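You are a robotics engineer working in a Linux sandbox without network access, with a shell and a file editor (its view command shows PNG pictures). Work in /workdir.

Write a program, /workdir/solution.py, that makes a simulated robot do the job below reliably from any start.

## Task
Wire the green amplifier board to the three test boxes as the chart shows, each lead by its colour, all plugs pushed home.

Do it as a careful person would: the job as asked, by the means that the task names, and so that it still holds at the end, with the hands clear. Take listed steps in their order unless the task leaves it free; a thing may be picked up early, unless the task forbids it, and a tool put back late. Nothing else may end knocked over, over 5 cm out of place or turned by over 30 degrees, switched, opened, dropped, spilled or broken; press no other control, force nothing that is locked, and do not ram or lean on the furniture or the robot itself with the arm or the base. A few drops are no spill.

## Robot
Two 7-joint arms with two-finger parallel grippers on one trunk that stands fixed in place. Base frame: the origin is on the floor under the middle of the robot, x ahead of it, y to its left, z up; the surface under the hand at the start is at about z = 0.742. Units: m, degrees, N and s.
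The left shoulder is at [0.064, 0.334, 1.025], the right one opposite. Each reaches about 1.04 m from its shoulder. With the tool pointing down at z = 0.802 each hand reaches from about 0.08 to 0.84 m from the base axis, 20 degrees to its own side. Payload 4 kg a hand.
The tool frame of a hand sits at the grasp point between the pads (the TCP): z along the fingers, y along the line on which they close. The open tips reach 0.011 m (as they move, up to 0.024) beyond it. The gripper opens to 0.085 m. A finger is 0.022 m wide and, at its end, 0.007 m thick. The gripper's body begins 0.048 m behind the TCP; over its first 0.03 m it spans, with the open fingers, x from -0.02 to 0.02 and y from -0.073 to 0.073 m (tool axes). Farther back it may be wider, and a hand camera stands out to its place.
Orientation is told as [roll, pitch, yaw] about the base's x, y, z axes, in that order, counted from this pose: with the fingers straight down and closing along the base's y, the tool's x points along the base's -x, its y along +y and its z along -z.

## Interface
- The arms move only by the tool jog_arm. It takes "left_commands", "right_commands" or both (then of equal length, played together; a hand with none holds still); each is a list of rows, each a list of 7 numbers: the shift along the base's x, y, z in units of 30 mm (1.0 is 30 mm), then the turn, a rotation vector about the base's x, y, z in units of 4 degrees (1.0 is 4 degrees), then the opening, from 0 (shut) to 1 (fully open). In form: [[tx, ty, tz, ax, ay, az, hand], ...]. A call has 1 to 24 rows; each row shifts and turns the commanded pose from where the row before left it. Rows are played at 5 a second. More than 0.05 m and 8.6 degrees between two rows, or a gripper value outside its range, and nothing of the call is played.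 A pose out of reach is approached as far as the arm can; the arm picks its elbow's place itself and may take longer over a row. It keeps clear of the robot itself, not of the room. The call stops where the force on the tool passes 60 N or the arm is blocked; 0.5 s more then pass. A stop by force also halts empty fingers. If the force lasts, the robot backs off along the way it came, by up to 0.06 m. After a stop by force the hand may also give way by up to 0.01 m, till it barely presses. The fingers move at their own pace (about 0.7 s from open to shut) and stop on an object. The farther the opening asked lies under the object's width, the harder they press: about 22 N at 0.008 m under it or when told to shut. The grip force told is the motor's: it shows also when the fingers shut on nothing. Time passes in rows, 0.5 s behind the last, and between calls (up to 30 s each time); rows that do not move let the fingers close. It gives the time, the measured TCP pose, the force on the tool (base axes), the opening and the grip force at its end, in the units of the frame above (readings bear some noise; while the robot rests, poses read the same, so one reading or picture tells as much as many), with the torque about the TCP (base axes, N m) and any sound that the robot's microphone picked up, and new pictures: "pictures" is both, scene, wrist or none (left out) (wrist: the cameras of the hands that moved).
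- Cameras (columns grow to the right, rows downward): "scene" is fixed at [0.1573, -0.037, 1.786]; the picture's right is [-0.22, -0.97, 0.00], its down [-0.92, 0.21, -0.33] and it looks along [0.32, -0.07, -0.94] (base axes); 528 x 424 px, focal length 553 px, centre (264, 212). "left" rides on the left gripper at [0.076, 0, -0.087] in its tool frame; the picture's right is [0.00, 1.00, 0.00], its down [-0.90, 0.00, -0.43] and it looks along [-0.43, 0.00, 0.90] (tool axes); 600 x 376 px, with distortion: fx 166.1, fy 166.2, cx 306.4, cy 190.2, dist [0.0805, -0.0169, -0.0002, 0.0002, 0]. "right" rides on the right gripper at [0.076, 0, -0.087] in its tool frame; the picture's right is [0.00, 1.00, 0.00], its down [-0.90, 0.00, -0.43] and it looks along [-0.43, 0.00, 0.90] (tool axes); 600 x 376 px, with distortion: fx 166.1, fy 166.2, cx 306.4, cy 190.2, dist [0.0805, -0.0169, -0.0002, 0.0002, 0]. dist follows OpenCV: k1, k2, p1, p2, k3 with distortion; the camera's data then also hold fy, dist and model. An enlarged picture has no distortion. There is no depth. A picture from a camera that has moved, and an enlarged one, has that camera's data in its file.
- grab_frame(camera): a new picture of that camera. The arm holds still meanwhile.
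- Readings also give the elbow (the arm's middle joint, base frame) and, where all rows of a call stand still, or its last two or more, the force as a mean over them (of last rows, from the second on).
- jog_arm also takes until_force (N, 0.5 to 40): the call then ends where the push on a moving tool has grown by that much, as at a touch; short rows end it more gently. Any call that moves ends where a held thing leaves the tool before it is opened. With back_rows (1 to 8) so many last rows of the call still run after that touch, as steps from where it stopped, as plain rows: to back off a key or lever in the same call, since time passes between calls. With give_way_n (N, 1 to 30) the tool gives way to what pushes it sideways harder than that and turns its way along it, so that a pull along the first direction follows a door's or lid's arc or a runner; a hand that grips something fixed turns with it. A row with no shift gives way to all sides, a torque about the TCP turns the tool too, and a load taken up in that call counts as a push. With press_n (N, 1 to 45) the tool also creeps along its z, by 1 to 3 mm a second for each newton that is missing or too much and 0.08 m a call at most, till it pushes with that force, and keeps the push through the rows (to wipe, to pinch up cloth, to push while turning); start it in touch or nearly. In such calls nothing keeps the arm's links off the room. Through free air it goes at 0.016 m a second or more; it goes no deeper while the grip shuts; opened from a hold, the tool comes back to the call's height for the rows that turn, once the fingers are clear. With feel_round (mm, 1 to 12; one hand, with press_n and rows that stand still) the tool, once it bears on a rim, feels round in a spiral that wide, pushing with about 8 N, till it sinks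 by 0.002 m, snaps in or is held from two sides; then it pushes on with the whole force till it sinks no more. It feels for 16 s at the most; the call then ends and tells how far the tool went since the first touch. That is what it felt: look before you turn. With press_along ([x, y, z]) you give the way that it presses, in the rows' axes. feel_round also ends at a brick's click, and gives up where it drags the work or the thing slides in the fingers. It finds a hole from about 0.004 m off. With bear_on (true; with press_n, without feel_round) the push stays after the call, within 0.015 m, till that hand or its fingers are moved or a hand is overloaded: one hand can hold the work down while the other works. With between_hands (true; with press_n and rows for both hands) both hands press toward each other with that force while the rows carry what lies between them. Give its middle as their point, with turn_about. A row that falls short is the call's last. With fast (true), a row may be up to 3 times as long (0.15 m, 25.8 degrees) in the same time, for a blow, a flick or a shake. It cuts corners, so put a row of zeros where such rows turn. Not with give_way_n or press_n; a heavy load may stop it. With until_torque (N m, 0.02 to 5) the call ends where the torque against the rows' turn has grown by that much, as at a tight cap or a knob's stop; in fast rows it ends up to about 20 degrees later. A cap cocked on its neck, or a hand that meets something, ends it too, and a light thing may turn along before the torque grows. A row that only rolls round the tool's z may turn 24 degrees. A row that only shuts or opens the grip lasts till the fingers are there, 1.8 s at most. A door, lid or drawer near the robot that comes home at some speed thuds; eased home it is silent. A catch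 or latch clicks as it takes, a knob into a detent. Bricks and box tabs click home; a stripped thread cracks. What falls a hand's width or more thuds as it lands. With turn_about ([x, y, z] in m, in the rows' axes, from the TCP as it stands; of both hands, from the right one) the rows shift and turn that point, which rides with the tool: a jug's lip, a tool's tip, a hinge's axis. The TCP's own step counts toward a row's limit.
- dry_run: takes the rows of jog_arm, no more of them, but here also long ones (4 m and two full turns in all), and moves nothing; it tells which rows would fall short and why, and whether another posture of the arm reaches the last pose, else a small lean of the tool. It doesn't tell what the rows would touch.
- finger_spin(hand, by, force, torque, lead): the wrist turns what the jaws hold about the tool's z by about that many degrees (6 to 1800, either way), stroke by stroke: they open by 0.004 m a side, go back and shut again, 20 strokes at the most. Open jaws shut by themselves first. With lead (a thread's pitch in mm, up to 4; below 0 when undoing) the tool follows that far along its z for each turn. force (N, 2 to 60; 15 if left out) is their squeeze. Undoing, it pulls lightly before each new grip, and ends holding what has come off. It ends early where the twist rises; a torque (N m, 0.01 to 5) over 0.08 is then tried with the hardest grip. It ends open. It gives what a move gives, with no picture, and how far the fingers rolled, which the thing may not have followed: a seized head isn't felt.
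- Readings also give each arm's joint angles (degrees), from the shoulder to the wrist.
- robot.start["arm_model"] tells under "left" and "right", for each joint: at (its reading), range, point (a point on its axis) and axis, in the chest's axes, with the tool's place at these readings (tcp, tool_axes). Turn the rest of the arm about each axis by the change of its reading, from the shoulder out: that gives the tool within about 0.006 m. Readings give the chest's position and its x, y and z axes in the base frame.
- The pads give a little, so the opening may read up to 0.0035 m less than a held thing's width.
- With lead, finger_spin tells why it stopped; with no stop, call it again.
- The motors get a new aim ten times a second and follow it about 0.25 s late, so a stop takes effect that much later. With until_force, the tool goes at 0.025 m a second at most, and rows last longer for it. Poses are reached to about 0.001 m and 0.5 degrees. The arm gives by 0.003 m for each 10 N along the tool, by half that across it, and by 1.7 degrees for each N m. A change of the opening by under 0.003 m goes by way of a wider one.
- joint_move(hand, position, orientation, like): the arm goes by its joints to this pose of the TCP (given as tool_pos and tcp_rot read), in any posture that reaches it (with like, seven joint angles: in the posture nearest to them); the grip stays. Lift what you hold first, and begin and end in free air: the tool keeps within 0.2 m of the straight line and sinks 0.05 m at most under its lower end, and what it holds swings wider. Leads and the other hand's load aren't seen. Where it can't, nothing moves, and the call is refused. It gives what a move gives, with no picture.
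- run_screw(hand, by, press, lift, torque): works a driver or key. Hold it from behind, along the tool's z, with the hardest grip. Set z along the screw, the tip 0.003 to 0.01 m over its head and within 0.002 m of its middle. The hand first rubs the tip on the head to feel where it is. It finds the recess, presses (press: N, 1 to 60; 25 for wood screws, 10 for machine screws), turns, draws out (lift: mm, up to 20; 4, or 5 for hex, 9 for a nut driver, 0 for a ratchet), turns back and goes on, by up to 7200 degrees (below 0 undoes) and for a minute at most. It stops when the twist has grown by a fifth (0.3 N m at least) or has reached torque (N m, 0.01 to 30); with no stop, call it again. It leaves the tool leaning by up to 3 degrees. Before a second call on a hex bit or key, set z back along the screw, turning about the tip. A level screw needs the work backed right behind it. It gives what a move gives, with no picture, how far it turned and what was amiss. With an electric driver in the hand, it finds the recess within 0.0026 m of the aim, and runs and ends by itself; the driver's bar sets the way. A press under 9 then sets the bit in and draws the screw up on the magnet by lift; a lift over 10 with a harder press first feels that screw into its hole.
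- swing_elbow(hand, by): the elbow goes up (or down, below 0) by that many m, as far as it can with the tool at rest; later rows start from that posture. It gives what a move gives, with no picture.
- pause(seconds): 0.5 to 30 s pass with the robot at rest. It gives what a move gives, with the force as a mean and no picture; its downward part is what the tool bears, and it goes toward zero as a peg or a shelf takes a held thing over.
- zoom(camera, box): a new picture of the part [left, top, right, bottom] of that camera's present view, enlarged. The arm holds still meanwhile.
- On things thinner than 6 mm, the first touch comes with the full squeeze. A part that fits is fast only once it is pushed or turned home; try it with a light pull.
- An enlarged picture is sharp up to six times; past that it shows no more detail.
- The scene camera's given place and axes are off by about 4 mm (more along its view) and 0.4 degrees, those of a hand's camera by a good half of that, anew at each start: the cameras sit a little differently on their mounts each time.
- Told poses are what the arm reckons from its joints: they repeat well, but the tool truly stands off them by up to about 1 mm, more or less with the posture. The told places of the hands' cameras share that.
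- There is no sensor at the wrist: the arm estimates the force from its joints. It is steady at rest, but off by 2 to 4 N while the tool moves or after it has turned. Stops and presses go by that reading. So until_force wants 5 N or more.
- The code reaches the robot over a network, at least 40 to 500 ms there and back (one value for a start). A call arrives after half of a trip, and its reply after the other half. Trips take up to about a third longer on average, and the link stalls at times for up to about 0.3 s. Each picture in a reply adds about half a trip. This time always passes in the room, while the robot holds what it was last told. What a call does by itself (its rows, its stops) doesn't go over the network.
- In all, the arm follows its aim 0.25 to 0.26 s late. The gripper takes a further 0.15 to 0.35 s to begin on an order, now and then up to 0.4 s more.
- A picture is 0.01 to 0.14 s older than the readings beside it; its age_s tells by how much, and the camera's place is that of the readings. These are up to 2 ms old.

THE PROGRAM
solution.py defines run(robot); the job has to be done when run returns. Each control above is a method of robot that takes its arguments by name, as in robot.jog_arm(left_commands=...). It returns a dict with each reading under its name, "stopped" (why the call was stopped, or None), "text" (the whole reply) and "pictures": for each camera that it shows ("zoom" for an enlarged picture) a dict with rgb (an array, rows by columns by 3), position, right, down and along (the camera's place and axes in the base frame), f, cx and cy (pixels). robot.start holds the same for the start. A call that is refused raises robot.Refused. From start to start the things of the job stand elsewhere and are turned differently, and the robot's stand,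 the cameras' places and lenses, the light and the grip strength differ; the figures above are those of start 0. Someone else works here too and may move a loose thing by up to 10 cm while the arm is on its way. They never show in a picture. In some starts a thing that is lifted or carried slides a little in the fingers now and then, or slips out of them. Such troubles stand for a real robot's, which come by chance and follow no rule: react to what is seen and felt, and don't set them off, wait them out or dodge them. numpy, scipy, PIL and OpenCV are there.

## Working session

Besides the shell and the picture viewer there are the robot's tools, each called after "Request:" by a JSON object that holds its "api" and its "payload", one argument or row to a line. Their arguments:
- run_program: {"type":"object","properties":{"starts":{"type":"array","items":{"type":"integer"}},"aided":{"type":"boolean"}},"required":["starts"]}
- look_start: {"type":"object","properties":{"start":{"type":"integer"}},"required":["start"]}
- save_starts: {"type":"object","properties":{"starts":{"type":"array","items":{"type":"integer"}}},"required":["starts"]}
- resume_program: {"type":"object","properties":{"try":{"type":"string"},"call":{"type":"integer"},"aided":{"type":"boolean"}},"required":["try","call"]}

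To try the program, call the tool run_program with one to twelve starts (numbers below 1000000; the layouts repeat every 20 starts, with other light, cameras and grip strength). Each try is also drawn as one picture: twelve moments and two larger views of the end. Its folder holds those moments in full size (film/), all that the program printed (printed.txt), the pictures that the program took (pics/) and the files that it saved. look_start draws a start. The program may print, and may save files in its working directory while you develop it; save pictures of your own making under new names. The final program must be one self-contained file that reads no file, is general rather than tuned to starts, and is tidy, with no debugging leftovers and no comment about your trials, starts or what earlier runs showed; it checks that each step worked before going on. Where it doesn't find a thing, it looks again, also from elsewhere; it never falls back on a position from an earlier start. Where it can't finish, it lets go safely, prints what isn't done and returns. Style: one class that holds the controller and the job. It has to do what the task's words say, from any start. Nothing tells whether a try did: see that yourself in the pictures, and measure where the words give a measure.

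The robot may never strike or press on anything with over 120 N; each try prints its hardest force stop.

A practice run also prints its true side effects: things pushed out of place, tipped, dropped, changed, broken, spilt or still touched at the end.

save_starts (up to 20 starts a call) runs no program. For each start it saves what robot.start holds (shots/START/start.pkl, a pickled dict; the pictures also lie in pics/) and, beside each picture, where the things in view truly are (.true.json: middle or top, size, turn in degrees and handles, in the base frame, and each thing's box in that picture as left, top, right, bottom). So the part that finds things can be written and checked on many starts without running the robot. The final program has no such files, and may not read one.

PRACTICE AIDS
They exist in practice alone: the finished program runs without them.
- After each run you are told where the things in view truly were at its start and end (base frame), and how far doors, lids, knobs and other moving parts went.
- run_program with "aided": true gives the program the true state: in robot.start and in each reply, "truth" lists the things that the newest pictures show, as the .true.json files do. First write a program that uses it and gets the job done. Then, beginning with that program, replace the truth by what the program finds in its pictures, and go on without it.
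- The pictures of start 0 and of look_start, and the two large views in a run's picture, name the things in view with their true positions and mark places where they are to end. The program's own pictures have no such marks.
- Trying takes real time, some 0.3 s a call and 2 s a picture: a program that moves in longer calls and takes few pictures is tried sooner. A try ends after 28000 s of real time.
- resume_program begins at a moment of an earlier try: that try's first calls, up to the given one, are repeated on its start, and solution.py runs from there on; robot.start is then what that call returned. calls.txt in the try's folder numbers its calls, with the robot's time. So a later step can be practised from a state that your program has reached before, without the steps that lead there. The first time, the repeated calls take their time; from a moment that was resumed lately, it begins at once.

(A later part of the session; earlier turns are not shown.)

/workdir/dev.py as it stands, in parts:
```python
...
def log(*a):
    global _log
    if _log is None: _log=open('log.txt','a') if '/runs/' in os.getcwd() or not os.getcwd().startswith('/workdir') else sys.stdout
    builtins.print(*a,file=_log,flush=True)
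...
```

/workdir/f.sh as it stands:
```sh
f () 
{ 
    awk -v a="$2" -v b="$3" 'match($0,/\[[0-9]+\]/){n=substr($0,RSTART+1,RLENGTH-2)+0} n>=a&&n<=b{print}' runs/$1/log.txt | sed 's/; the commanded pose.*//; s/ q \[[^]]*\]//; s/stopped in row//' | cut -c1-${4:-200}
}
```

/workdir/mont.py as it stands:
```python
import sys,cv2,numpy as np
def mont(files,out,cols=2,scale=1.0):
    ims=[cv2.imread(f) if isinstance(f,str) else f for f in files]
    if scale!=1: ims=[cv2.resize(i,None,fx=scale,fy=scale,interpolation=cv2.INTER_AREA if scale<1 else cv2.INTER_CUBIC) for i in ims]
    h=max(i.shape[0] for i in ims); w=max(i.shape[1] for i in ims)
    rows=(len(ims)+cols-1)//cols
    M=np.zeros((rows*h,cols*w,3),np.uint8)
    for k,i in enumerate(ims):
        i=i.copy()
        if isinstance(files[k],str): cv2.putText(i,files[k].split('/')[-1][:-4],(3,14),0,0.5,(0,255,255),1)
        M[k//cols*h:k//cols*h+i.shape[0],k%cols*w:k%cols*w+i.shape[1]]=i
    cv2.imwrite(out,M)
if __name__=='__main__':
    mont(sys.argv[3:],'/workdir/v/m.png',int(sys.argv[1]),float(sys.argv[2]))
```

```bash
cd /workdir; . ./f.sh; f 025_start50 168 222 200
```

```text
  [168] t377.6 jog_arm l [0.5103, 0.0271, 0.8355] [-1.0, -35.3, -0.5] F [-2.0, 1.3, -0.4] gap 0.0119 
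  [168] t377.6 jog_arm r [0.629, -0.1252, 0.9179] [-0.1, -15.1, 53.2] F [2.2, 0.9, -0.2] gap 0.0111 
  [169] t379.2 jog_arm l [0.5595, 0.0271, 0.8354] [-0.7, -35.3, 1.7] F [-2.2, -0.6, -1.1] gap 0.0119 
  [169] t379.2 jog_arm r [0.6283, -0.1257, 0.9189] [-0.1, -15.1, 53.2] F [2.0, 0.7, 0.3] gap 0.0111 
  [170] t380.2 jog_arm l [0.5404, 0.0269, 0.8391] [-1.1, -34.9, 1.4] F [-2.0, 1.5, -0.2] gap 0.0119 
  [170] t380.2 jog_arm r [0.6294, -0.125, 0.9174] [-0.1, -15.1, 53.2] F [1.2, -0.3, 0.8] gap 0.0111 
  [171] pic p044_yel_aim left
NOTE [171] ring [ 0.5694 -0.9053  0.    ] 0.9329
NOTE [171] grip left 0.5362 [ 0.0041 -0.0022  0.0201] [-0.5744 -0.013  -0.8185] 35.0579 0.0078 was [ 0.0041 -0.0019  0.0201] [-0.5761 -0.0133 -0.8173] 0.5563 0.5362
  [172] t382.2 jog_arm l [0.5397, 0.0259, 0.8346] [-0.9, -35.4, 1.3] F [-0.2, 2.3, -1.4] gap 0.0119 
  [172] t382.2 jog_arm r [0.6284, -0.1254, 0.9198] [0.2, -14.7, 52.6] F [2.1, 0.1, 0.8] gap 0.0111 
  [173] t384.2 jog_arm l [0.5407, 0.0261, 0.8243] [-1.2, -35.5, 1.4] F [-0.2, -4.0, 2.0] gap 0.0119 
NOTE [173] depth 0.0053
  [174] t386.9 jog_arm l [0.5407, 0.026, 0.8117] [-1.2, -36.1, 1.5] F [-4.7, -2.1, 21.6] gap 0.0119 
   HEARD snap
NOTE [174] pressed 21 0.0178 True
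  [175] t387.8 jog_arm l [0.541, 0.026, 0.8118] [-1.1, -35.8, 1.4] F [-0.5, -4.2, 7.3] gap 0.0119 
  [176] t388.6 jog_arm l [0.5411, 0.0261, 0.8118] [-1.2, -35.7, 1.3] F [1.6, -5.0, 1.4] gap 0.0119 
  [177] pic p045_yel_stands_proud left
NOTE [177] stands 0.4181 [-0.     -0.0003 -0.0019]
  [178] t390.8 jog_arm l [0.5407, 0.0273, 0.8104] [-0.8, -35.3, 1.1] F [-0.1, -2.9, 0.4] gap 0.0243 
  [179] t392.2 jog_arm l [0.5111, 0.0275, 0.8514] [-0.8, -35.3, 1.1] F [0.1, -0.7, -0.6] gap 0.0243 
  [180] t393.5 jog_arm l [0.5109, 0.0278, 0.9324] [-0.8, -35.2, 1.1] F [-0.9, -2.9, -0.8] gap 0.0243 
  [181] t396.5 jog_arm l [0.4614, 0.3803, 1.1005] [-0.5, -14.9, 39.6] F [1.1, -3.0, 1.4] gap 0.0243 
<< plug_in True cpu 1.8
NOTE [181] STEP yellow first True {'left': None, 'right': 'upright'}
>> plug_in [right yellow [box 2] 0] [181]
NOTE [181] roll 35
  [182] t398.0 jog_arm r [0.6245, -0.077, 0.925] [1.1, -18.7, 75.2] F [1.3, -1.7, 0.2] gap 0.0111 
  [183] t399.5 jog_arm r [0.6192, -0.0278, 0.9298] [0.2, -22.4, 97.8] F [1.2, -0.1, 0.3] gap 0.0111 
  [184] pic p046_yel_aim right
NOTE [184] ring [-0.3227 -0.5122 -0.    ] 0.7220
  [185] t401.0 jog_arm r [0.6215, -0.0679, 0.9048] [0.2, -22.4, 94.8] F [0.9, 0.6, -0.2] gap 0.0111 
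  [186] t402.6 jog_arm r [0.6224, -0.0681, 0.8557] [0.2, -22.4, 94.7] F [1.0, -0.7, -0.1] gap 0.0111 
  [187] pic p047_yel_aim right
NOTE [187] ring [0.7261 0.2072 0.    ] 0.8440
NOTE [187] grip right 0.2357 [-0.0094 -0.0002  0.0201] [-0.3811 -0.0184 -0.9244] 22.4059 0.0036 was [-0.0093  0.0007  0.0203] [-0.3807  0.0031 -0.9247] 0.2454 0.2357
  [188] t404.8 jog_arm r [0.6208, -0.0693, 0.8504] [-1.4, -22.3, 94.9] F [1.7, -0.2, 0.7] gap 0.0111 
  [189] t406.8 jog_arm r [0.6207, -0.068, 0.8379] [-1.4, -22.3, 94.9] F [0.2, -0.8, -0.3] gap 0.0111 
NOTE [189] depth 0.0076
  [190] t409.5 jog_arm r [0.6213, -0.0685, 0.8243] [-1.4, -22.4, 95.0] F [-8.4, -4.4, 21.4] gap 0.0111 
NOTE [190] pressed 21 0.0212 False
  [191] t410.3 jog_arm r [0.6212, -0.0686, 0.8244] [-1.4, -22.3, 95.0] F [-4.1, -2.2, 8.0] gap 0.0111 
  [192] t411.2 jog_arm r [0.6212, -0.0686, 0.8244] [-1.4, -22.3, 95.0] F [-2.6, -1.2, 4.0] gap 0.0111 
  [193] pic p048_yel_stands_proud right
NOTE [193] stands 0.2496 [0.001  0.0001 0.0068]
  [194] t414.5 jog_arm r [0.6205, -0.0683, 0.865] [-1.4, -22.2, 95.0] F [-1.3, 0.0, -1.5] gap 0.0111 
<< plug_in False cpu 1.6
NOTE [194] STEP yellow second False {'left': None, 'right': 'upright'}
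>> plug_in [right yellow [box 2] 1] [194]
NOTE [194] roll 15
  [195] t416.0 jog_arm r [0.6265, -0.0292, 0.9301] [-1.1, -22.3, 78.0] F [-1.4, 0.2, -0.3] gap 0.0111 
  [196] pic p049_yel_aim right
NOTE [196] ring [-0.0124  0.6396  0.    ] 0.7871
  [197] t417.5 jog_arm r [0.6152, -0.0676, 0.9046] [-1.0, -22.4, 75.3] F [-1.3, 0.1, -0.7] gap 0.0111 
  [198] t419.1 jog_arm r [0.6158, -0.0669, 0.8556] [-1.0, -22.4, 75.2] F [-1.9, 0.0, 0.4] gap 0.0111 
  [199] pic p050_yel_aim right
NOTE [199] ring [ 0.1139 -0.1259  0.    ] 0.9181
NOTE [199] grip right 0.2429 [-0.0093 -0.0002  0.0202] [-0.3834 -0.0228 -0.9233] 22.5525 0.0037 was [-0.0094 -0.0002  0.0201] [-0.3811 -0.0184 -0.9244] 0.2454 0.2429
  [200] t421.1 jog_arm r [0.6249, -0.0676, 0.8501] [-1.0, -22.4, 75.2] F [-1.2, -0.4, 0.5] gap 0.0111 
  [201] t423.6 jog_arm r [0.6246, -0.0668, 0.8423] [-1.0, -22.4, 75.2] F [0.4, -0.9, -0.2] gap 0.0111 
  [202] t424.5 jog_arm r [0.6249, -0.067, 0.8569] [-1.1, -22.4, 75.3] F [0.9, -1.3, -1.0] gap 0.0111 
  [203] t427.8 jog_arm r [0.6318, -0.0453, 0.8611] [-1.1, -22.4, 75.3] F [0.3, -0.7, -1.2] gap 0.0111 
  [204] t431.0 jog_arm r [0.5989, -0.0892, 0.8611] [-1.1, -22.4, 75.3] F [0.2, -1.4, -2.1] gap 0.0111 
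  [205] t434.3 jog_arm r [0.5931, -0.0509, 0.8613] [-1.2, -22.4, 75.3] F [-0.4, 0.2, -2.1] gap 0.0111 
  [206] t437.5 jog_arm r [0.6382, -0.0831, 0.8601] [-1.1, -22.4, 75.3] F [0.8, 0.2, -2.0] gap 0.0111 
  [207] t438.8 jog_arm r [0.6158, -0.0677, 0.8643] [-1.2, -22.4, 75.3] F [-0.1, 0.4, -2.0] gap 0.0111 
  [208] t439.6 jog_arm r [0.616, -0.0678, 0.8553] [-1.1, -22.4, 75.2] F [-0.4, 1.0, -1.1] gap 0.0111 
  [209] pic p051_yel_grip_is_fit right
NOTE [209] grip right 0.2344 [-0.0093 -0.0004  0.0197] [-0.3853 -0.0299 -0.9223] 22.6739 0.0031 was [-0.0093 -0.0002  0.0202] [-0.3834 -0.0228 -0.9233] 0.2486 0.2344
  [210] t441.8 jog_arm r [0.6154, -0.0669, 0.85] [-1.9, -22.9, 75.5] F [-0.1, 0.5, -0.9] gap 0.0111 
  [211] t443.8 jog_arm r [0.6143, -0.067, 0.8382] [-1.8, -22.9, 75.5] F [0.7, 0.0, 0.6] gap 0.0111 
NOTE [211] depth 0.0062
  [212] t446.5 jog_arm r [0.6149, -0.0667, 0.8243] [-1.8, -23.1, 75.7] F [-5.1, -4.2, 21.3] gap 0.0111 
NOTE [212] pressed 21 0.0201 False
  [213] t447.3 jog_arm r [0.6147, -0.067, 0.8244] [-1.8, -23.0, 75.6] F [-0.7, -2.4, 8.0] gap 0.0111 
  [214] t448.2 jog_arm r [0.6147, -0.067, 0.8245] [-1.8, -23.0, 75.6] F [0.9, -1.1, 3.6] gap 0.0111 
  [215] pic p052_yel_stands_proud right
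NOTE [215] stands 0.2454 [-0.0002  0.0001  0.0076]
  [216] t451.5 jog_arm r [0.6146, -0.0664, 0.8654] [-1.9, -22.9, 75.6] F [0.1, -0.8, -0.8] gap 0.0111 
<< plug_in False cpu 2.6
NOTE [216] STEP yellow second False {'left': None, 'right': 'upright'}
>> plug_in [right yellow [box 2] 2] [216]
NOTE [216] roll 45
  [217] t453.3 jog_arm r [0.6139, -0.0291, 0.9282] [-2.1, -22.3, 109.2] F [0.4, -0.2, -1.6] gap 0.0111 
  [218] pic p053_yel_aim right
NOTE [218] ring [-0.1419 -0.6251  0.    ] 0.7869
  [219] t454.8 jog_arm r [0.623, -0.0673, 0.9048] [-1.8, -23.0, 105.6] F [-1.3, 1.0, -1.5] gap 0.0111 
  [220] t456.5 jog_arm r [0.6234, -0.0684, 0.8547] [-1.7, -22.5, 105.6] F [0.7, 0.2, 0.2] gap 0.0111 
  [221] pic p054_yel_aim right
NOTE [221] ring [0.6401 0.6205 0.    ] 0.7381
NOTE [221] grip right 0.2199 [-0.0093 -0.0005  0.0198] [-0.3839 -0.0368 -0.9226] 22.5929 0.0033 was [-0.0093 -0.0004  0.0197] [-0.3853 -0.0299 -0.9223] 0.2249 0.2199
  [222] t458.6 jog_arm r [0.6334, -0.0688, 0.851] [-1.7, -22.5, 105.6] F [-0.1, -0.4, -1.1] gap 0.0111 
```

```bash
cd /workdir; python3 mont.py 3 0.9 runs/025_start50/p04[1-3]*.png runs/025_start50/p04[678]*.png runs/025_start50/p05[0-2]*.png; . ./f.sh; f 025_start50 110 166 200 | grep -v "jog_arm" | cut -c1-220
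```

```text
  [111] pic p032_red_stands_proud right
NOTE [111] stands 0.4177 [ 0.0007 -0.0003 -0.0021]
<< plug_in True cpu 2.0
NOTE [115] STEP red second True {'left': None, 'right': None}
>> pick [yellow] [115]
<< spot_lead Plug(0.54,[ 0.6079 -0.3496  0.748 ],[ 0.905 -0.426  0.   ]) cpu 4.1
  [117] pic p033_yel_pick right
  [120] pic p034_yel_take_lying right
NOTE [120] lying Plug(0.58,[ 0.608  -0.3496  0.748 ],[ 0.902 -0.432  0.   ]) -0.0100
<< pick True cpu 9.1
NOTE [126] STEP yellow pick True {'left': None, 'right': 'across'}
>> take_hanging [left yellow 0] [126]
  [130] pic p035_yel_find_hanging left
  [132] pic p036_yel_find_hanging left
NOTE [132] hanging Plug(0.57,[0.5172 0.1285 0.9241],[-0.03  -0.077  0.997]) [-0.0028  0.0105  0.0021]
<< find_hanging Plug(0.57,[0.5172 0.1285 0.9241],[-0.03  -0.077  0.997]) cpu 3.5
NOTE [132] take [0 35.0000] 0.0469
  [136] pic p037_yel_take_hanging left
NOTE [136] grip left 0.6783 [ 0.0041 -0.0019  0.0201] [-0.5761 -0.0133 -0.8173] 35.1801 0.0079 was [ 0.0043 -0.      0.0194] [-0.5701 -0.     -0.8216] 0.6783 0.6768
<< take_hanging True cpu 4.9
NOTE [140] STEP yellow take True {'left': 'upright', 'right': 'across'}
>> let_hang [right] [140]
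<< let_hang True cpu 0.0
NOTE [144] STEP yellow let go True {'left': 'upright', 'right': None}
>> take_hanging [right yellow 0] [144]
  [148] pic p038_yel_find_hanging right
  [150] pic p039_yel_find_hanging right
NOTE [150] hanging Plug(0.15,[0.5231 0.1273 0.927 ],[-0.32  -0.521  0.791]) [0.0031 0.0093 0.005 ]
  [152] pic p040_yel_find_hanging right
NOTE [152] hanging Plug(0.17,[0.5186 0.1385 0.9272],[-0.458 -0.265  0.849]) [-0.0014  0.0205  0.0052]
  [154] pic p041_yel_find_hanging right
NOTE [154] hanging Plug(0.33,[0.5133 0.1565 0.9106],[-0.404 -0.274  0.872]) [-0.0067  0.0385 -0.0114]
<< find_hanging Plug(0.33,[0.5133 0.1565 0.9106],[-0.404 -0.274  0.872]) cpu 9.7
NOTE [154] take [0 35.0000] 0.0714
  [158] pic p042_yel_take_hanging right
NOTE [158] grip right 0.2232 [-0.0093  0.0007  0.0203] [-0.3807  0.0031 -0.9247] 22.3793 0.0038 was [ 0.0055 -0.      0.0191] [-0.5754  0.     -0.8179] 0.2232 0.1033
<< take_hanging True cpu 11.2
NOTE [161] STEP yellow take True {'left': 'upright', 'right': 'upright'}
>> plug_in [left yellow [board 0] 0] [161]
NOTE [161] roll 0
  [162] t369.6 swing_elbow l [0.4601, 0.1674, 1.0219] [-0.1, -15.0, 10.5] F [-1.2, 1.0, -0.1] gap 0.0119 
  [164] t372.4 swing_elbow l [0.52, 0.0968, 0.9676] [-0.9, -25.1, 7.1] F [-0.7, 1.4, 1.1] gap 0.0119 
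  [166] pic p043_yel_aim left
NOTE [166] ring [-1.1771 -0.5131  0.    ] 0.9517
```

View /workdir/v/m.png

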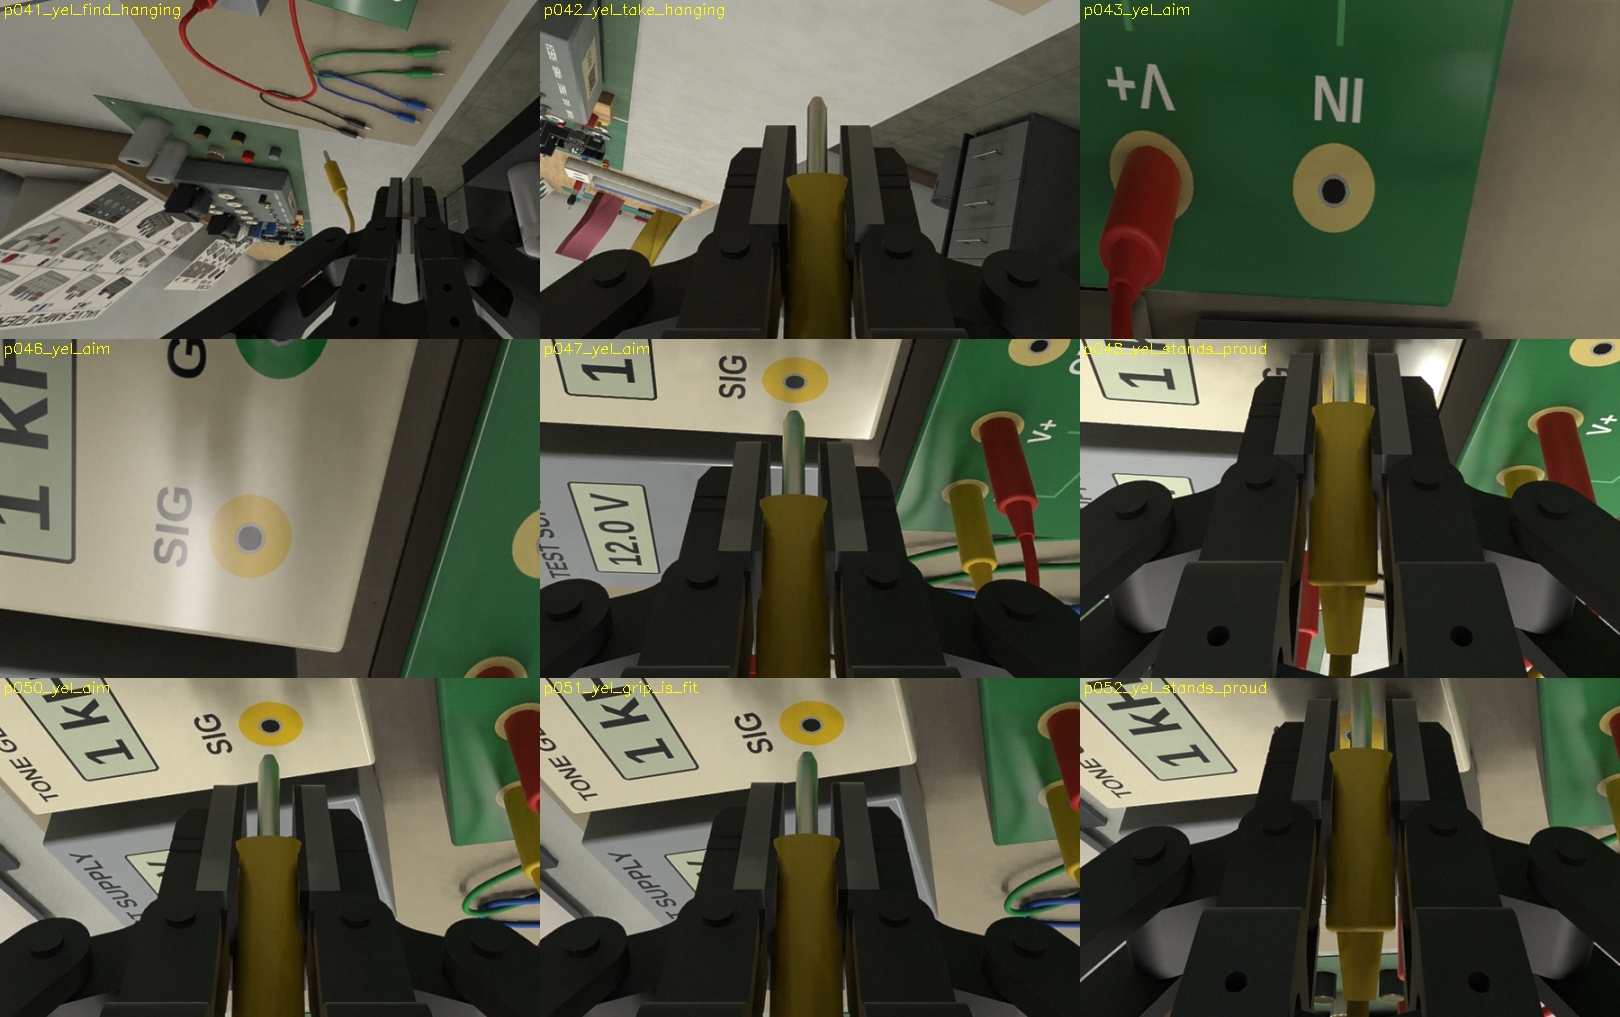

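```bash
cd /workdir; cat src/50_plugs.py src/70_take.py
```

```text
    # ------------------------------------------------------------------ finding plugs

    @staticmethod
    def unit(vectors):
        return vectors / np.linalg.norm(vectors, axis=-1, keepdims=True)

    @staticmethod
    def likeness(picture, colour):
        """For each pixel, from 0 to 1, how well it suits a lead of this colour."""
        image = np.log(cv2.GaussianBlur(picture["rgb"].astype(np.float32), (0, 0), 1.0) + 6) - picture["cast"]
        red, green, blue = image.transpose(2, 0, 1)
        brightest, darkest = image.max(axis=2), image.min(axis=2)
        light = brightest - np.percentile(brightest, 85)
        tint = brightest - darkest
        margin = {"red": (red - np.maximum(green, blue) - 0.4) / 0.25,
                  "yellow": (np.minimum(red, green) - blue - 0.36) / 0.3,
                  "green": (green - np.maximum(red, blue) - 0.13) / 0.15,
                  "blue": (blue - np.maximum(red, green) - 0.3) / 0.18,
                  "black": np.minimum((-light - 0.55) / 0.3, (0.55 - tint) / 0.2),
                  "white": np.minimum((light + 0.9) / 0.3, (0.23 - tint) / 0.09)}[colour]
        return np.clip(margin, 0, 1)

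    @staticmethod
    def gradients(image, blur):
        """Products xx, xy and yy of the colour gradient, scaled so that they don't depend on the blur."""
        smooth = cv2.GaussianBlur(np.sqrt(image.astype(np.float32)), (0, 0), blur)
        gx, gy = (cv2.Sobel(smooth, cv2.CV_32F, *order, scale=blur / 8) for order in ((1, 0), (0, 1)))
        return np.dstack([(gx * gx).sum(axis=2), (gx * gy).sum(axis=2), (gy * gy).sum(axis=2)])

    @staticmethod
    def outline(gripped=False):
        """Short strokes on a plug's outline, as (along the axis, to the side, toward the eye) from its middle."""
        tip, front, back = -BODY / 2 - PIN, -BODY / 2, BODY / 2
        around = np.radians(np.linspace(-65, 65, 17))
        arc = np.c_[0 * around, np.sin(around), np.cos(around)]
        lines = [(tip, 0, 0) + 0.0009 * arc[2::4], (front, 0, 0) + BODY_RADIUS * arc,
                 (back - 0.0004, 0, 0) + BODY_RADIUS * arc[::4]]
        flanks = (((tip + 0.0003, 0.001), (tip + 0.0025, PIN_RADIUS), 2),
                  ((tip + 0.003, PIN_RADIUS), (front - 0.005, PIN_RADIUS), 5),
                  ((front + 0.001, BODY_RADIUS), (front + 0.007 if gripped else back - 0.001, BODY_RADIUS), 9),
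                  ((back + 0.003, 0.00355), (back + TAIL, 0.0025), 6),
                  ((back + TAIL + 0.001, CABLE_RADIUS), (back + TAIL + 0.007, CABLE_RADIUS), 3))
        lines += [np.linspace((*start, 0), (*end, 0), count) * (1, side, 1)
                  for start, end, count in flanks for side in (-1, 1)]
        return np.concatenate([np.stack([line[:-1], line[1:]], axis=1) for line in lines])

    def plug_scores(self, picture, gradients, likeness, strokes, middles, ways, faint):
        """How well plugs at these poses fit a picture; edges count fully when they are well above `faint`."""
        side = self.unit(np.cross(ways, picture["position"] - middles))
        frames = np.stack([ways, side, np.cross(side, ways)], axis=1)
        ends = middles[:, None, None] + strokes @ frames[:, None]
        dx, dy = self.unit(np.diff(self.project(picture, ends), axis=2)[:, :, 0] + 1e-9).transpose(2, 0, 1)
        products, inside = self.sample(picture, ends.mean(axis=2), gradients)
        xx, xy, yy = products.transpose(2, 0, 1)
        across = np.sqrt(np.maximum(xx * dy * dy - 2 * xy * dx * dy + yy * dx * dx, 0))
        along = np.sqrt(np.maximum(xx * dx * dx + 2 * xy * dx * dy + yy * dy * dy, 0))
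        shape = (inside * (across - along) / (across + along + faint)).mean(axis=1)
        within = [(s, y, 0.005) for s in (-0.012, -0.004, 0.004, 0.011) for y in (-0.003, 0, 0.003)]
        within += [(s, 0, 0.002) for s in (0.019, 0.023, 0.028)]
        beside = [(s, y * sign, 0) for s, y in ((-0.022, 0.005), (-0.028, 0.005), (0.022, 0.006), (0.029, 0.005))
                  for sign in (-1, 1)]
        skin, backdrop = (self.sample(picture, middles[:, None] + np.array(spots) @ frames, likeness)[0].mean(axis=1)
                          for spots in (within, beside))
        return shape * skin * (1 - 0.25 * backdrop)

    def plug_rater(self, pictures, colour, near, blur, faint, gripped=False):
        """A function that scores poses (middles, ways) of a plug in each of the pictures."""
        strokes, views = self.outline(gripped), []
        for picture in pictures:
            scale = picture["f"] / np.linalg.norm(near - picture["position"])
            likeness = np.maximum(self.likeness(picture, colour), 0.6 * gripped)
            views.append((picture, self.gradients(picture["rgb"], max(1.0, blur * scale)), likeness))
        return lambda middles, ways: np.array([self.plug_scores(*view, strokes, middles, ways, faint) for view in views])

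    def fit_plug(self, pictures, colour, guess, shift, turn, gripped=False):
        """The pose near the guess that best fits all pictures. The rows of `shift` and `turn` span its leeway."""
        leeway = np.block([[np.array(shift), np.zeros((len(shift), 3))], [np.zeros((len(turn), 3)), np.array(turn)]])
        mean, spread = np.zeros(len(leeway)), np.eye(len(leeway))

        def poses(steps):
            values = np.r_[guess.middle, guess.way] + steps @ leeway
            return values[:, :3], self.unit(values[:, 3:])

        for blur, faint, rounds in ((0.0009, 0.6, 7), (0.0002, 1.5, 12)):
            rate = self.plug_rater(pictures, colour, guess.middle, blur, faint, gripped)
            for _ in range(rounds):
                steps = self.random.multivariate_normal(mean, spread, 300)
                best = steps[np.argsort(0.001 * (steps ** 2).sum(axis=1) - rate(*poses(steps)).mean(axis=0))[:30]]
                spread = 0.25 * spread + 0.75 * (best - mean).T @ (best - mean) / len(best)
                mean = best.mean(axis=0)
            spread = 2 * spread
        middles, ways = poses(mean[None])
        score = self.plug_rater(pictures, colour, guess.middle, 0.0002, 0.25, gripped)(middles, ways).min()
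        return Plug(score, middles[0], ways[0])

    def triangulate_plug(self, sights, colour, centre, reach):
        """The plug within `reach` of the centre that best fits two sights: (picture, rough poses in it)."""
        pictures = [picture for picture, _ in sights]
        rate = self.plug_rater(pictures, colour, centre, 0.0009, 0.6)
        depths, tips = (values.reshape(-1, 1) for values in
                        np.meshgrid(np.arange(-reach, reach, 0.002), np.radians(np.arange(-60, 61, 12))))
        rough = []
        for picture, guesses in sights:
            for guess in guesses:
                ray = self.unit(guess.middle - picture["position"])
                middles = guess.middle + ((centre - guess.middle) @ ray + depths) * ray
                ways = np.cos(tips) * self.unit(guess.way - (guess.way @ ray) * ray) + np.sin(tips) * ray
                scores = rate(middles, ways).min(axis=0)
                rough.append(Plug(scores.max(), middles[scores.argmax()], ways[scores.argmax()]))
        fits = [self.fit_plug(pictures, colour, guess, np.eye(3) * 0.002, np.eye(3) * 0.1)
                for guess in self.distinct(rough, 0.004)[:2]]
        return max(fits, key=lambda fit: fit.score, default=Plug(0.0, centre, UP))

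    @staticmethod
    def distinct(plugs, apart):
        """The plugs, best first, without those that lie close to a better one and point the same way."""
        kept = []
        for plug in sorted(plugs, key=lambda plug: -plug.score):
            if all(np.linalg.norm(plug.middle - known.middle) > apart or plug.way @ known.way < 0.9 for known in kept):
                kept.append(plug)
        return kept

    def scan_plugs(self, picture, colour, points, turns, count):
        """Rough poses of plugs that lie in a plane, given as a 1 mm grid, turned from its first axis by `turns`."""
        flat, inside = self.sample(picture, points)
        likeness = self.sample(picture, points, self.likeness(picture, colour))[0] * inside
        if likeness.sum() < 100:
            return []
        xx, xy, yy = self.gradients(flat, 1.0).transpose(2, 0, 1)
        edges = [cv2.GaussianBlur(part * inside / (xx + yy + 0.1), (0, 0), 0.6) for part in (yy - xx, 2 * xy)]
        strokes = self.outline()[..., :2] * 1000
        body = np.array([[s, y] for s in range(-12, 13) for y in range(-4, 5)])
        scores = []
        for turn in turns:
            rotation = np.array([[np.cos(turn), np.sin(turn)], [-np.sin(turn), np.cos(turn)]])
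            steps = np.diff(strokes @ rotation, axis=1)[:, 0]
            angles = 2 * np.arctan2(steps[:, 1], steps[:, 0])
            kernels = np.zeros((3, 71, 71), np.float32)
            for kernel, places, weights in zip(kernels, (strokes.mean(axis=1),) * 2 + (body,),
                                               (-np.cos(angles), -np.sin(angles), 1.0)):
                np.add.at(kernel, tuple(np.round(places @ rotation + 35).astype(int).T), weights / len(places))
            first, second, skin = (cv2.filter2D(image, -1, kernel) for image, kernel in zip(edges + [likeness], kernels))
            scores.append((first + second) * skin)
        score, best_turn = np.max(scores, axis=0), np.array(turns)[np.argmax(scores, axis=0)]
        peaks = np.argwhere((score == cv2.dilate(score, np.ones((11, 11)))) & (score > 0.12))
        axes = np.array([points[1, 0] - points[0, 0], points[0, 1] - points[0, 0]])
        ways = self.unit(np.dstack([np.cos(best_turn), np.sin(best_turn)]) @ axes)
        plugs = [Plug(score[i, j], points[i, j], ways[i, j]) for i, j in peaks]
        return sorted(plugs, key=lambda plug: -plug.score)[:count]

    def fit_lying(self, pictures, colour, guess, propped):
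        """Fit a plug that lies level at the guess's height or, if `propped`, may also be raised and tipped."""
        shift, turn = [*np.eye(3)[:2] * 0.002], [np.cross(UP, guess.way) * 0.08]
        if propped:
            shift, turn = shift + [0.007 * self.unit(guess.middle - pictures[0]["position"])], turn + [0.25 * UP]
        return self.fit_plug(pictures, colour, guess, shift, turn)

    def lying_plugs(self, picture, colour, centre, reach, propped=False):
        """The plugs of a colour that lie within `reach` (x, y) of the centre, at about its height; best first."""
        points = self.grid(centre, reach[0] + 0.03, reach[1] + 0.03, 0.001)
        plugs = [max((self.fit_lying([picture], colour, guess._replace(way=sign * guess.way), propped) for sign in (1, -1)),
                     key=lambda fit: fit.score)
                 for guess in self.scan_plugs(picture, colour, points, np.radians(np.arange(0, 360, 7.5)), 4)]
        return self.distinct([plug for plug in plugs if plug.score > 0.38], 0.009)

    def hanging_guesses(self, picture, colour, centre, reach):
        """Rough poses of plugs that hang, pin down, within `reach` of the centre; they are right but for their depth."""
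        ray = centre - picture["position"]
        side = self.unit(np.cross(UP, ray))
        up = self.unit(np.cross(ray, side))
        flat = self.grid((0, 0, 0), reach + 0.03, reach + 0.02, 0.001)
        guesses = []
        for scale in (0.86, 1.0, 1.16):
            for stretch in (1.03, 1.2, 1.55):
                points = picture["position"] + scale * (ray + flat[..., :1] * up / stretch + flat[..., 1:2] * side)
                guesses += self.scan_plugs(picture, colour, points, np.radians(np.arange(-72, 73, 8)), 2)
        distance = np.linalg.norm(ray)
        return self.distinct([guess._replace(middle=picture["position"] + distance * self.unit(guess.middle - picture["position"]))
                              for guess in guesses], 0.004)[:4]

    # ------------------------------------------------------------------ getting both plugs upright in the hands

    def meeting_place(self):
        """Where a plug is to hang when a hand takes it: over the free table beside the board."""
        return np.array([0.52, self.station[0][1] + 0.19, TABLE_Z + 0.18])

    @staticmethod
    def tcp_for(plug, axes):
        """Where the tool stands to hold a plug with the front of its body clear of the fingertips."""
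        return plug.middle + 0.009 * plug.way - 0.012 * axes[:, 2]

    @staticmethod
    def aligning(start, end):
        """The least turn from one direction into another."""
        axis = np.cross(start, end)
        sine = np.linalg.norm(axis) + 1e-9
        return Rotation.from_rotvec(axis / sine * np.arctan2(sine, start @ end)).as_matrix()

    def carrying(self, hand, position, roll=0, lean=60):
        """The attitude at a place in which the cable leaves the held plug away from the hand."""
        if self.holds[hand] != "across":
            return self.easy(hand, position, 15, roll)
        axes = self.easy(hand, position, lean, roll + 15 * (hand == "right"))
        return axes if self.in_hand[hand][1][0] > 0 else axes * (-1, -1, 1)

    def hanging_pose(self, hand, roll=0):
        """The pose in which the holding hand lets the lead's other plug hang at the meeting place."""
        place = self.meeting_place()
        axes = self.carrying(hand, place, roll)
        middle, way = self.in_hand[hand]
        ahead = self.unit(axes @ way * (1, 1, 0))
        hang = 0.025 * ahead - 0.32 * UP if self.holds[hand] == "across" else 0.04 * ahead - 0.232 * UP
        return place - hang - axes @ middle, axes

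    def lift_high(self, hand):
        """Raise a lead that was just picked up till it hangs clear of all that stands on the table."""
        (x, y, _), axes = self.pose(hand)
        position = np.array([np.clip(x, 0.46, 0.58), max(y, self.wall_y + 0.19), TABLE_Z + 0.49])
        leaning = self.attitude(self.azimuth(hand, position), 25)[:, 2]
        return (self.travel(hand, position, self.aligning(axes[:, 2], leaning) @ axes, step=0.025)
                or self.travel(hand, position, self.easy(hand, position, 25), step=0.025))

    def taking(self, hand, plug, roll=0, lean=LEAN):
        """The pose just short of an upright plug, and the one in which the fingers hold it."""
        axes = self.easy(hand, plug.middle, lean, roll + 30 * (hand == "right"))
        axes = self.aligning(UP, self.unit(plug.way - 0.5 * (plug.way @ axes[:, 1]) * axes[:, 1])) @ axes
        goal = self.tcp_for(plug, axes)
        return (goal - 0.05 * np.cross(axes[:, 1], plug.way), axes), (goal, axes)

    def find_hanging(self, hand, colour):
        """Measure the hanging plug from two sides, with the fingers out of the way; None if it isn't seen."""
        place, sights = self.meeting_place(), []
        goal, axes = self.taking(hand, Plug(0.0, place, UP))[1]
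        self.grip(hand, 0.005)
        for back, aside, up in ((0.07, 0.07, 0.07), (0.07, -0.05, 0.07), (0.07, 0.09, 0.04), (0.07, -0.07, 0.04),
                                (0.08, 0.05, 0.11), (0.08, -0.04, 0.11), (0.07, 0.07, 0.07)):
            position = goal - back * np.cross(axes[:, 1], UP) + aside * SIDE[hand] * axes[:, 1] + up * UP
            if self.holds[OTHER[hand]] and self.travel(hand, position, axes):
                wider = 0.04 * (len(sights) > 2)
                picture = self.look(hand, place, np.array([0.035, 0.035, 0.06]) + wider)
                sights.append((picture, self.hanging_guesses(picture, colour, place, 0.05 + wider)))
                if len(sights) > 1:
                    plug = self.triangulate_plug(sights[-2:], colour, place, 0.06 + wider)
                    self.note("hanging", plug, plug.middle - place)
                    if plug.score > 0.29:
                        return plug
        return None

    def keep_grip(self, hand, plug):
        """Remember how the plug sits in the hand; the fingers have pressed it into the plane between them."""
        position, axes = self.pose(hand)
        self.in_hand[hand] = (axes.T @ (plug.middle - position) * (1, 0, 1), self.unit(axes.T @ plug.way * (1, 0, 1)))

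    def check_grip(self, hand, colour, picture, fresh=False):
        """Measure the held plug in a picture of that hand. Returns whether it sits fit for plugging in."""
        position, axes = self.pose(hand)
        middle, way = position + axes @ self.in_hand[hand][0], axes @ self.in_hand[hand][1]
        across = np.cross(axes[:, 1], way)

        def fitted(slid, leeway):
            return self.fit_plug([picture], colour, Plug(0, middle + slid * way, way),
                                 [0.003 * way, 0.003 * leeway * across, 0.001 * axes[:, 1]],
                                 [0.06 * leeway * across, 0.01 * axes[:, 1]], True)

        # One picture tells depth poorly, so a plug that was measured before counts as turned only on clear signs.
        turned, unturned = max((fitted(slid, 1) for slid in (0, -0.006, 0.006)), key=lambda fit: fit.score), fitted(0, 0.08)
        plug = turned if fresh or turned.score > unturned.score + 0.06 else unturned
        middle, way = axes.T @ (plug.middle - position), axes.T @ plug.way
        lean = np.degrees(np.arctan2(-way[0], -way[2]))
        sticks_out = (np.array([0.011, 0, 0.024]) - middle) @ way + BODY / 2
        self.note("grip", hand, plug.score, middle, way, lean, sticks_out, "was", *self.in_hand[hand], turned.score, unturned.score)
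        self.in_hand[hand] = (middle, way)
        fit = plug.score > 0.2 and abs(lean - LEAN) < (14 if fresh else 22) and 0.002 < sticks_out < 0.02
        self.holds[hand] = "upright" if fit else "askew"
        return fit

    def take_hanging(self, hand, colour, attempt):
        """Let the other hand's lead hang, and take its free plug. Returns whether that worked."""
        holder = OTHER[hand]
        rolls = (0, -25, 25, 0, 25, -25, 0)[attempt % 5:]
        if not any(self.travel(holder, *self.hanging_pose(holder, roll), step=0.025) for roll in rolls):
            return False
        plug = self.find_hanging(hand, colour)
        if plug is None or not self.holds[holder]:
            return False

        def effort(choice):
            q, cost = self.joints(hand), 0.0
            for pose in (*self.taking(hand, plug, *choice), self.beside(hand, hand)):
                q = self.follow(hand, q, pose)
                if q is None:
                    return np.inf
                cost += 0.5 * self.discomfort(hand, q) + 4 * max(0, 0.3 - q[5])
            roll, off = abs(choice[0]), abs(choice[1] - LEAN)
            return cost + 0.003 * roll + 0.02 * off + 2 * (off > 12)

        choice = min(((roll, LEAN + more) for roll in range(-60, 61, 20) for more in (0, -5, 5, -10, 10, 18, 25)), key=effort)
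        before, goal = self.taking(hand, plug, *choice)
        self.note("take", choice, effort(choice))
        self.opening[hand] = 0.6
        if effort(choice) == np.inf or not self.jog({hand: before}, 0.025):
            return False
        if self.jog({hand: goal}, 0.012) and 0.0095 < self.grip(hand, 0) < 0.0135:
            self.keep_grip(hand, plug)
            self.check_grip(hand, colour, self.look(hand, plug.middle, (0.008, 0.008, 0.033)), fresh=True)
            if self.draw_ahead(hand) and self.side_by_side(hand):
                return True
            if not self.holds[holder]:
                return False
        self.grip(hand, 0.05)
        self.shift(hand, before[0] - goal[0])
        return False

    def held_middle(self, hand, pose):
        return pose[0] + pose[1] @ self.in_hand[hand][0]

    def draw_ahead(self, lower):
        """Swing the straight cable away from the lower hand, so that it can't fall over that hand when it goes slack."""
        upper, end = OTHER[lower], self.beside(lower, lower)
        high, axes = self.pose(upper)
        length = np.linalg.norm(self.held_middle(upper, (high, axes)) - self.held_middle(lower, self.pose(lower)))
        ahead = self.unit(self.unit((self.beside(upper, lower)[0] - end[0]) * (1, 1, 0))
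                          + 0.6 * self.unit(end[1][:, 2] * (1, 1, 0)))
        axes = axes if self.holds[upper] == "across" else self.easy(upper, high, 25)
        for pose, tilt, share in zip(self.between(self.pose(lower), end, 2), np.radians((20, 40)), (0.97, 0.93)):
            middle = self.held_middle(lower, pose) + share * length * (np.sin(tilt) * ahead + np.cos(tilt) * UP)
            if not self.carry({lower: pose, upper: (middle - axes @ self.in_hand[upper][0], axes)}, 0.02, until_force=12):
                return False
        return True

    def beside(self, hand, lower):
        """A hand's pose while both hold the lead: each is ahead of the other, so that the cable can't hook on them."""
        position = self.meeting_place() + ((-0.06, 0.05, 0) if hand == "left" else (0.08, -0.06, 0))
        if hand == lower:
            return position + 0.03 * UP, self.easy(hand, position, 25, 15 * (hand == "right"))
        return position + 0.1 * UP, self.carrying(hand, position)

    def side_by_side(self, lower):
        """Bring the hands together over the meeting place, the lead slack between them."""
        return self.carry({hand: self.beside(hand, lower) for hand in HANDS}, 0.022, until_force=12)

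    def let_hang(self, hand):
        """Let go of this hand's plug so that it hangs from the other hand."""
        position, axes = self.hanging_pose(OTHER[hand])
        aside = position + ((-0.02, 0.16, -0.07) if hand == "left" else (0.14, -0.07, -0.07))
        if not self.carry({OTHER[hand]: (position, axes), hand: (aside, self.carrying(hand, aside))}, 0.022, until_force=15):
            self.side_by_side(hand)
        self.grip(hand, 0.05)
        return self.shift(hand, (0, 0.07 * SIDE[hand], 0.02))

    def lay_down(self, hand):
        """Lower the hand's lead onto the free table, drawing it out on the way, and let go of it there."""
        x, y, _ = self.meeting_place()
        self.park(OTHER[hand])
        self.rise(hand, 0.38, step=0.025)
        for ahead, height in ((0.04, 0.38), (0.04, 0.2), (-0.07, 0.09)):
            position = np.array([x + ahead, y + 0.05, TABLE_Z + height])
            self.travel(hand, position, self.easy(hand, position, 20), step=0.025)
        self.shift(hand, (TABLE_Z + 0.055 - self.pose(hand)[0][2]) * UP, step=0.005, until_force=8)
        self.grip(hand, 0.05)
        self.shake_off(hand)

    def shake_off(self, hand):
        """Tip the empty hand over the free table, with either side down, so that a lead that hangs on it slides off."""
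        position = self.meeting_place() + (0.06, 0.05, 0.07)
        self.park(OTHER[hand])
        self.rise(hand, 0.19)
        for roll, side in ((0, (1, 1, 1)), (15, (-1, -1, 1))):
            self.travel(hand, position, self.easy(hand, position, 65, roll - 30 * (hand == "left")) * side)
        self.park(hand)
```

```bash
cd /workdir; cat > t_gs.py <<'E'
import re,glob,collections
rows=[]
for f in sorted(glob.glob('runs/02[0-5]_start*/log.txt')):
    last='';L=open(f).read().split('\n')
    for i,l in enumerate(L):
        m=re.search(r'pic p\d+_(\w\w\w)_(\w+)',l)
        if m: last=m.groups()
        if 'hanging Plug' in l and l.startswith('<<'): hs=float(re.search(r'Plug\(([\d.]+)',l)[1])
        m=re.match(r'NOTE \[(\d+)\] grip (\w+) ([-\d.]+) \[.*?\] \[.*?\] ([-\d.]+) ([-\d.]+) was',l)
        if m: rows.append((f[5:16],int(m[1]),last[0],last[1],m[2],float(m[3]),float(m[4]),float(m[5])*1000,hs))
import numpy as np
for c in ('red','yel','gre','blu','whi','bla'):
    for kind in ('take_hanging','aim'):
        r=np.array([x[5:] for x in rows if x[2]==c and x[3]==kind])
        print(c,kind,len(r),'score',np.percentile(r[:,0],[0,5,25,50]).round(2),'lean',np.percentile(r[:,1],[0,5,50,95,100]).round(0),'out',np.percentile(r[:,2],[0,5,50,95,100]).round(1))
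for x in rows:
    if x[3]=='take_hanging' and (x[5]<0.33 or x[7]<5): print(x)
E
python3 t_gs.py
```

```text
Traceback (most recent call last):
  File "/workdir/t_gs.py", line 10, in <module>
    if m: rows.append((f[5:16],int(m[1]),last[0],last[1],m[2],float(m[3]),float(m[4]),float(m[5])*1000,hs))
                                         ~~~~^^^
IndexError: string index out of range
```

```bash
cd /workdir; grep -n "pressed\|stands \|depth" runs/025_start41/log.txt | tail -8; for s in 51 52; do echo == $s; grep "STEP.*False\|>> \|<< \|STOP\|HEARD thud" runs/025_start$s/log.txt | grep -B6 -A2 "STEP.*False" | cut -c1-200; done
```

```text
746:NOTE [440] pressed 21 0.0180 True
751:NOTE [444] stands 0.2862 [ 0.      0.     -0.0019]
857:NOTE [503] depth 0.0059
860:NOTE [504] pressed 21 0.0177 True
864:NOTE [507] stands 0.4853 [-0.0001 -0.0006 -0.0005]
889:NOTE [522] depth 0.0046
892:NOTE [523] pressed 21 0.0162 True
896:NOTE [526] stands 0.3101 [-0.0002  0.0001  0.0014]
== 51
<< take_hanging True cpu 5.0
>> let_hang [right] [61]
<< let_hang True cpu 0.0
>> take_hanging [right red 0] [65]
<< find_hanging Plug(0.33,[0.542  0.082  0.9361],[-0.447 -0.269  0.853]) cpu 5.4
<< take_hanging False cpu 5.9
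NOTE [78] STEP red take False {'left': 'upright', 'right': None}
>> take_hanging [right red 1] [79]
<< find_hanging Plug(0.65,[0.5207 0.1133 0.9244],[-0.359 -0.319  0.877]) cpu 3.4
--
<< take_hanging True cpu 9.6
>> let_hang [right] [195]
<< let_hang True cpu 0.0
>> take_hanging [right yellow 0] [201]
<< find_hanging None cpu 15.1
<< take_hanging False cpu 15.1
NOTE [217] STEP yellow take False {'left': 'upright', 'right': None}
  [218] t433.8 jog_arm r [0.4705, -0.2474, 1.1418] [2.1, -18.6, 48.1] F [-1.6, -1.4, 1.5] gap 0.0046 q [22, 5, 25, 87, -18, 78, -127] STOP stopped in row 12 (right hand): the held thing left the tool;
>> take_hanging [right yellow 1] [218]
--
<< find_hanging Plug(0.40,[0.5026 0.1134 0.9231],[-0.416 -0.015  0.909]) cpu 14.5
<< take_hanging True cpu 16.1
>> plug_in [left green [board 2] 0] [347]
<< plug_in True cpu 2.5
>> plug_in [right green [box 3] 0] [367]
<< plug_in False cpu 2.8
NOTE [380] STEP green second False {'left': None, 'right': 'upright'}
>> plug_in [right green [box 3] 1] [380]
<< plug_in True cpu 4.0
== 52
>> pick [green] [198]
<< spot_lead Plug(0.47,[ 0.4042 -0.1142  0.748 ],[0.889 0.457 0.   ]) cpu 13.4
<< pick True cpu 17.5
>> take_hanging [right green 0] [209]
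<< find_hanging Plug(0.73,[0.5242 0.0137 0.9306],[0.106 0.35  0.931]) cpu 3.2
<< take_hanging False cpu 3.5
NOTE [220] STEP green take False {'left': 'across', 'right': None}
>> take_hanging [right green 1] [221]
<< find_hanging Plug(0.75,[0.522  0.0125 0.9322],[0.259 0.295 0.919]) cpu 4.2
<< take_hanging False cpu 4.6
NOTE [232] STEP green take False {'left': 'across', 'right': None}
>> lay_down [left] [233]
<< lay_down None cpu 0.3
NOTE [242] STEP green take False {'left': None, 'right': None}
>> pick [green] [242]
<< spot_lead Plug(0.47,[0.6585 0.0631 0.748 ],[-0.849  0.528  0.   ]) cpu 22.1
```

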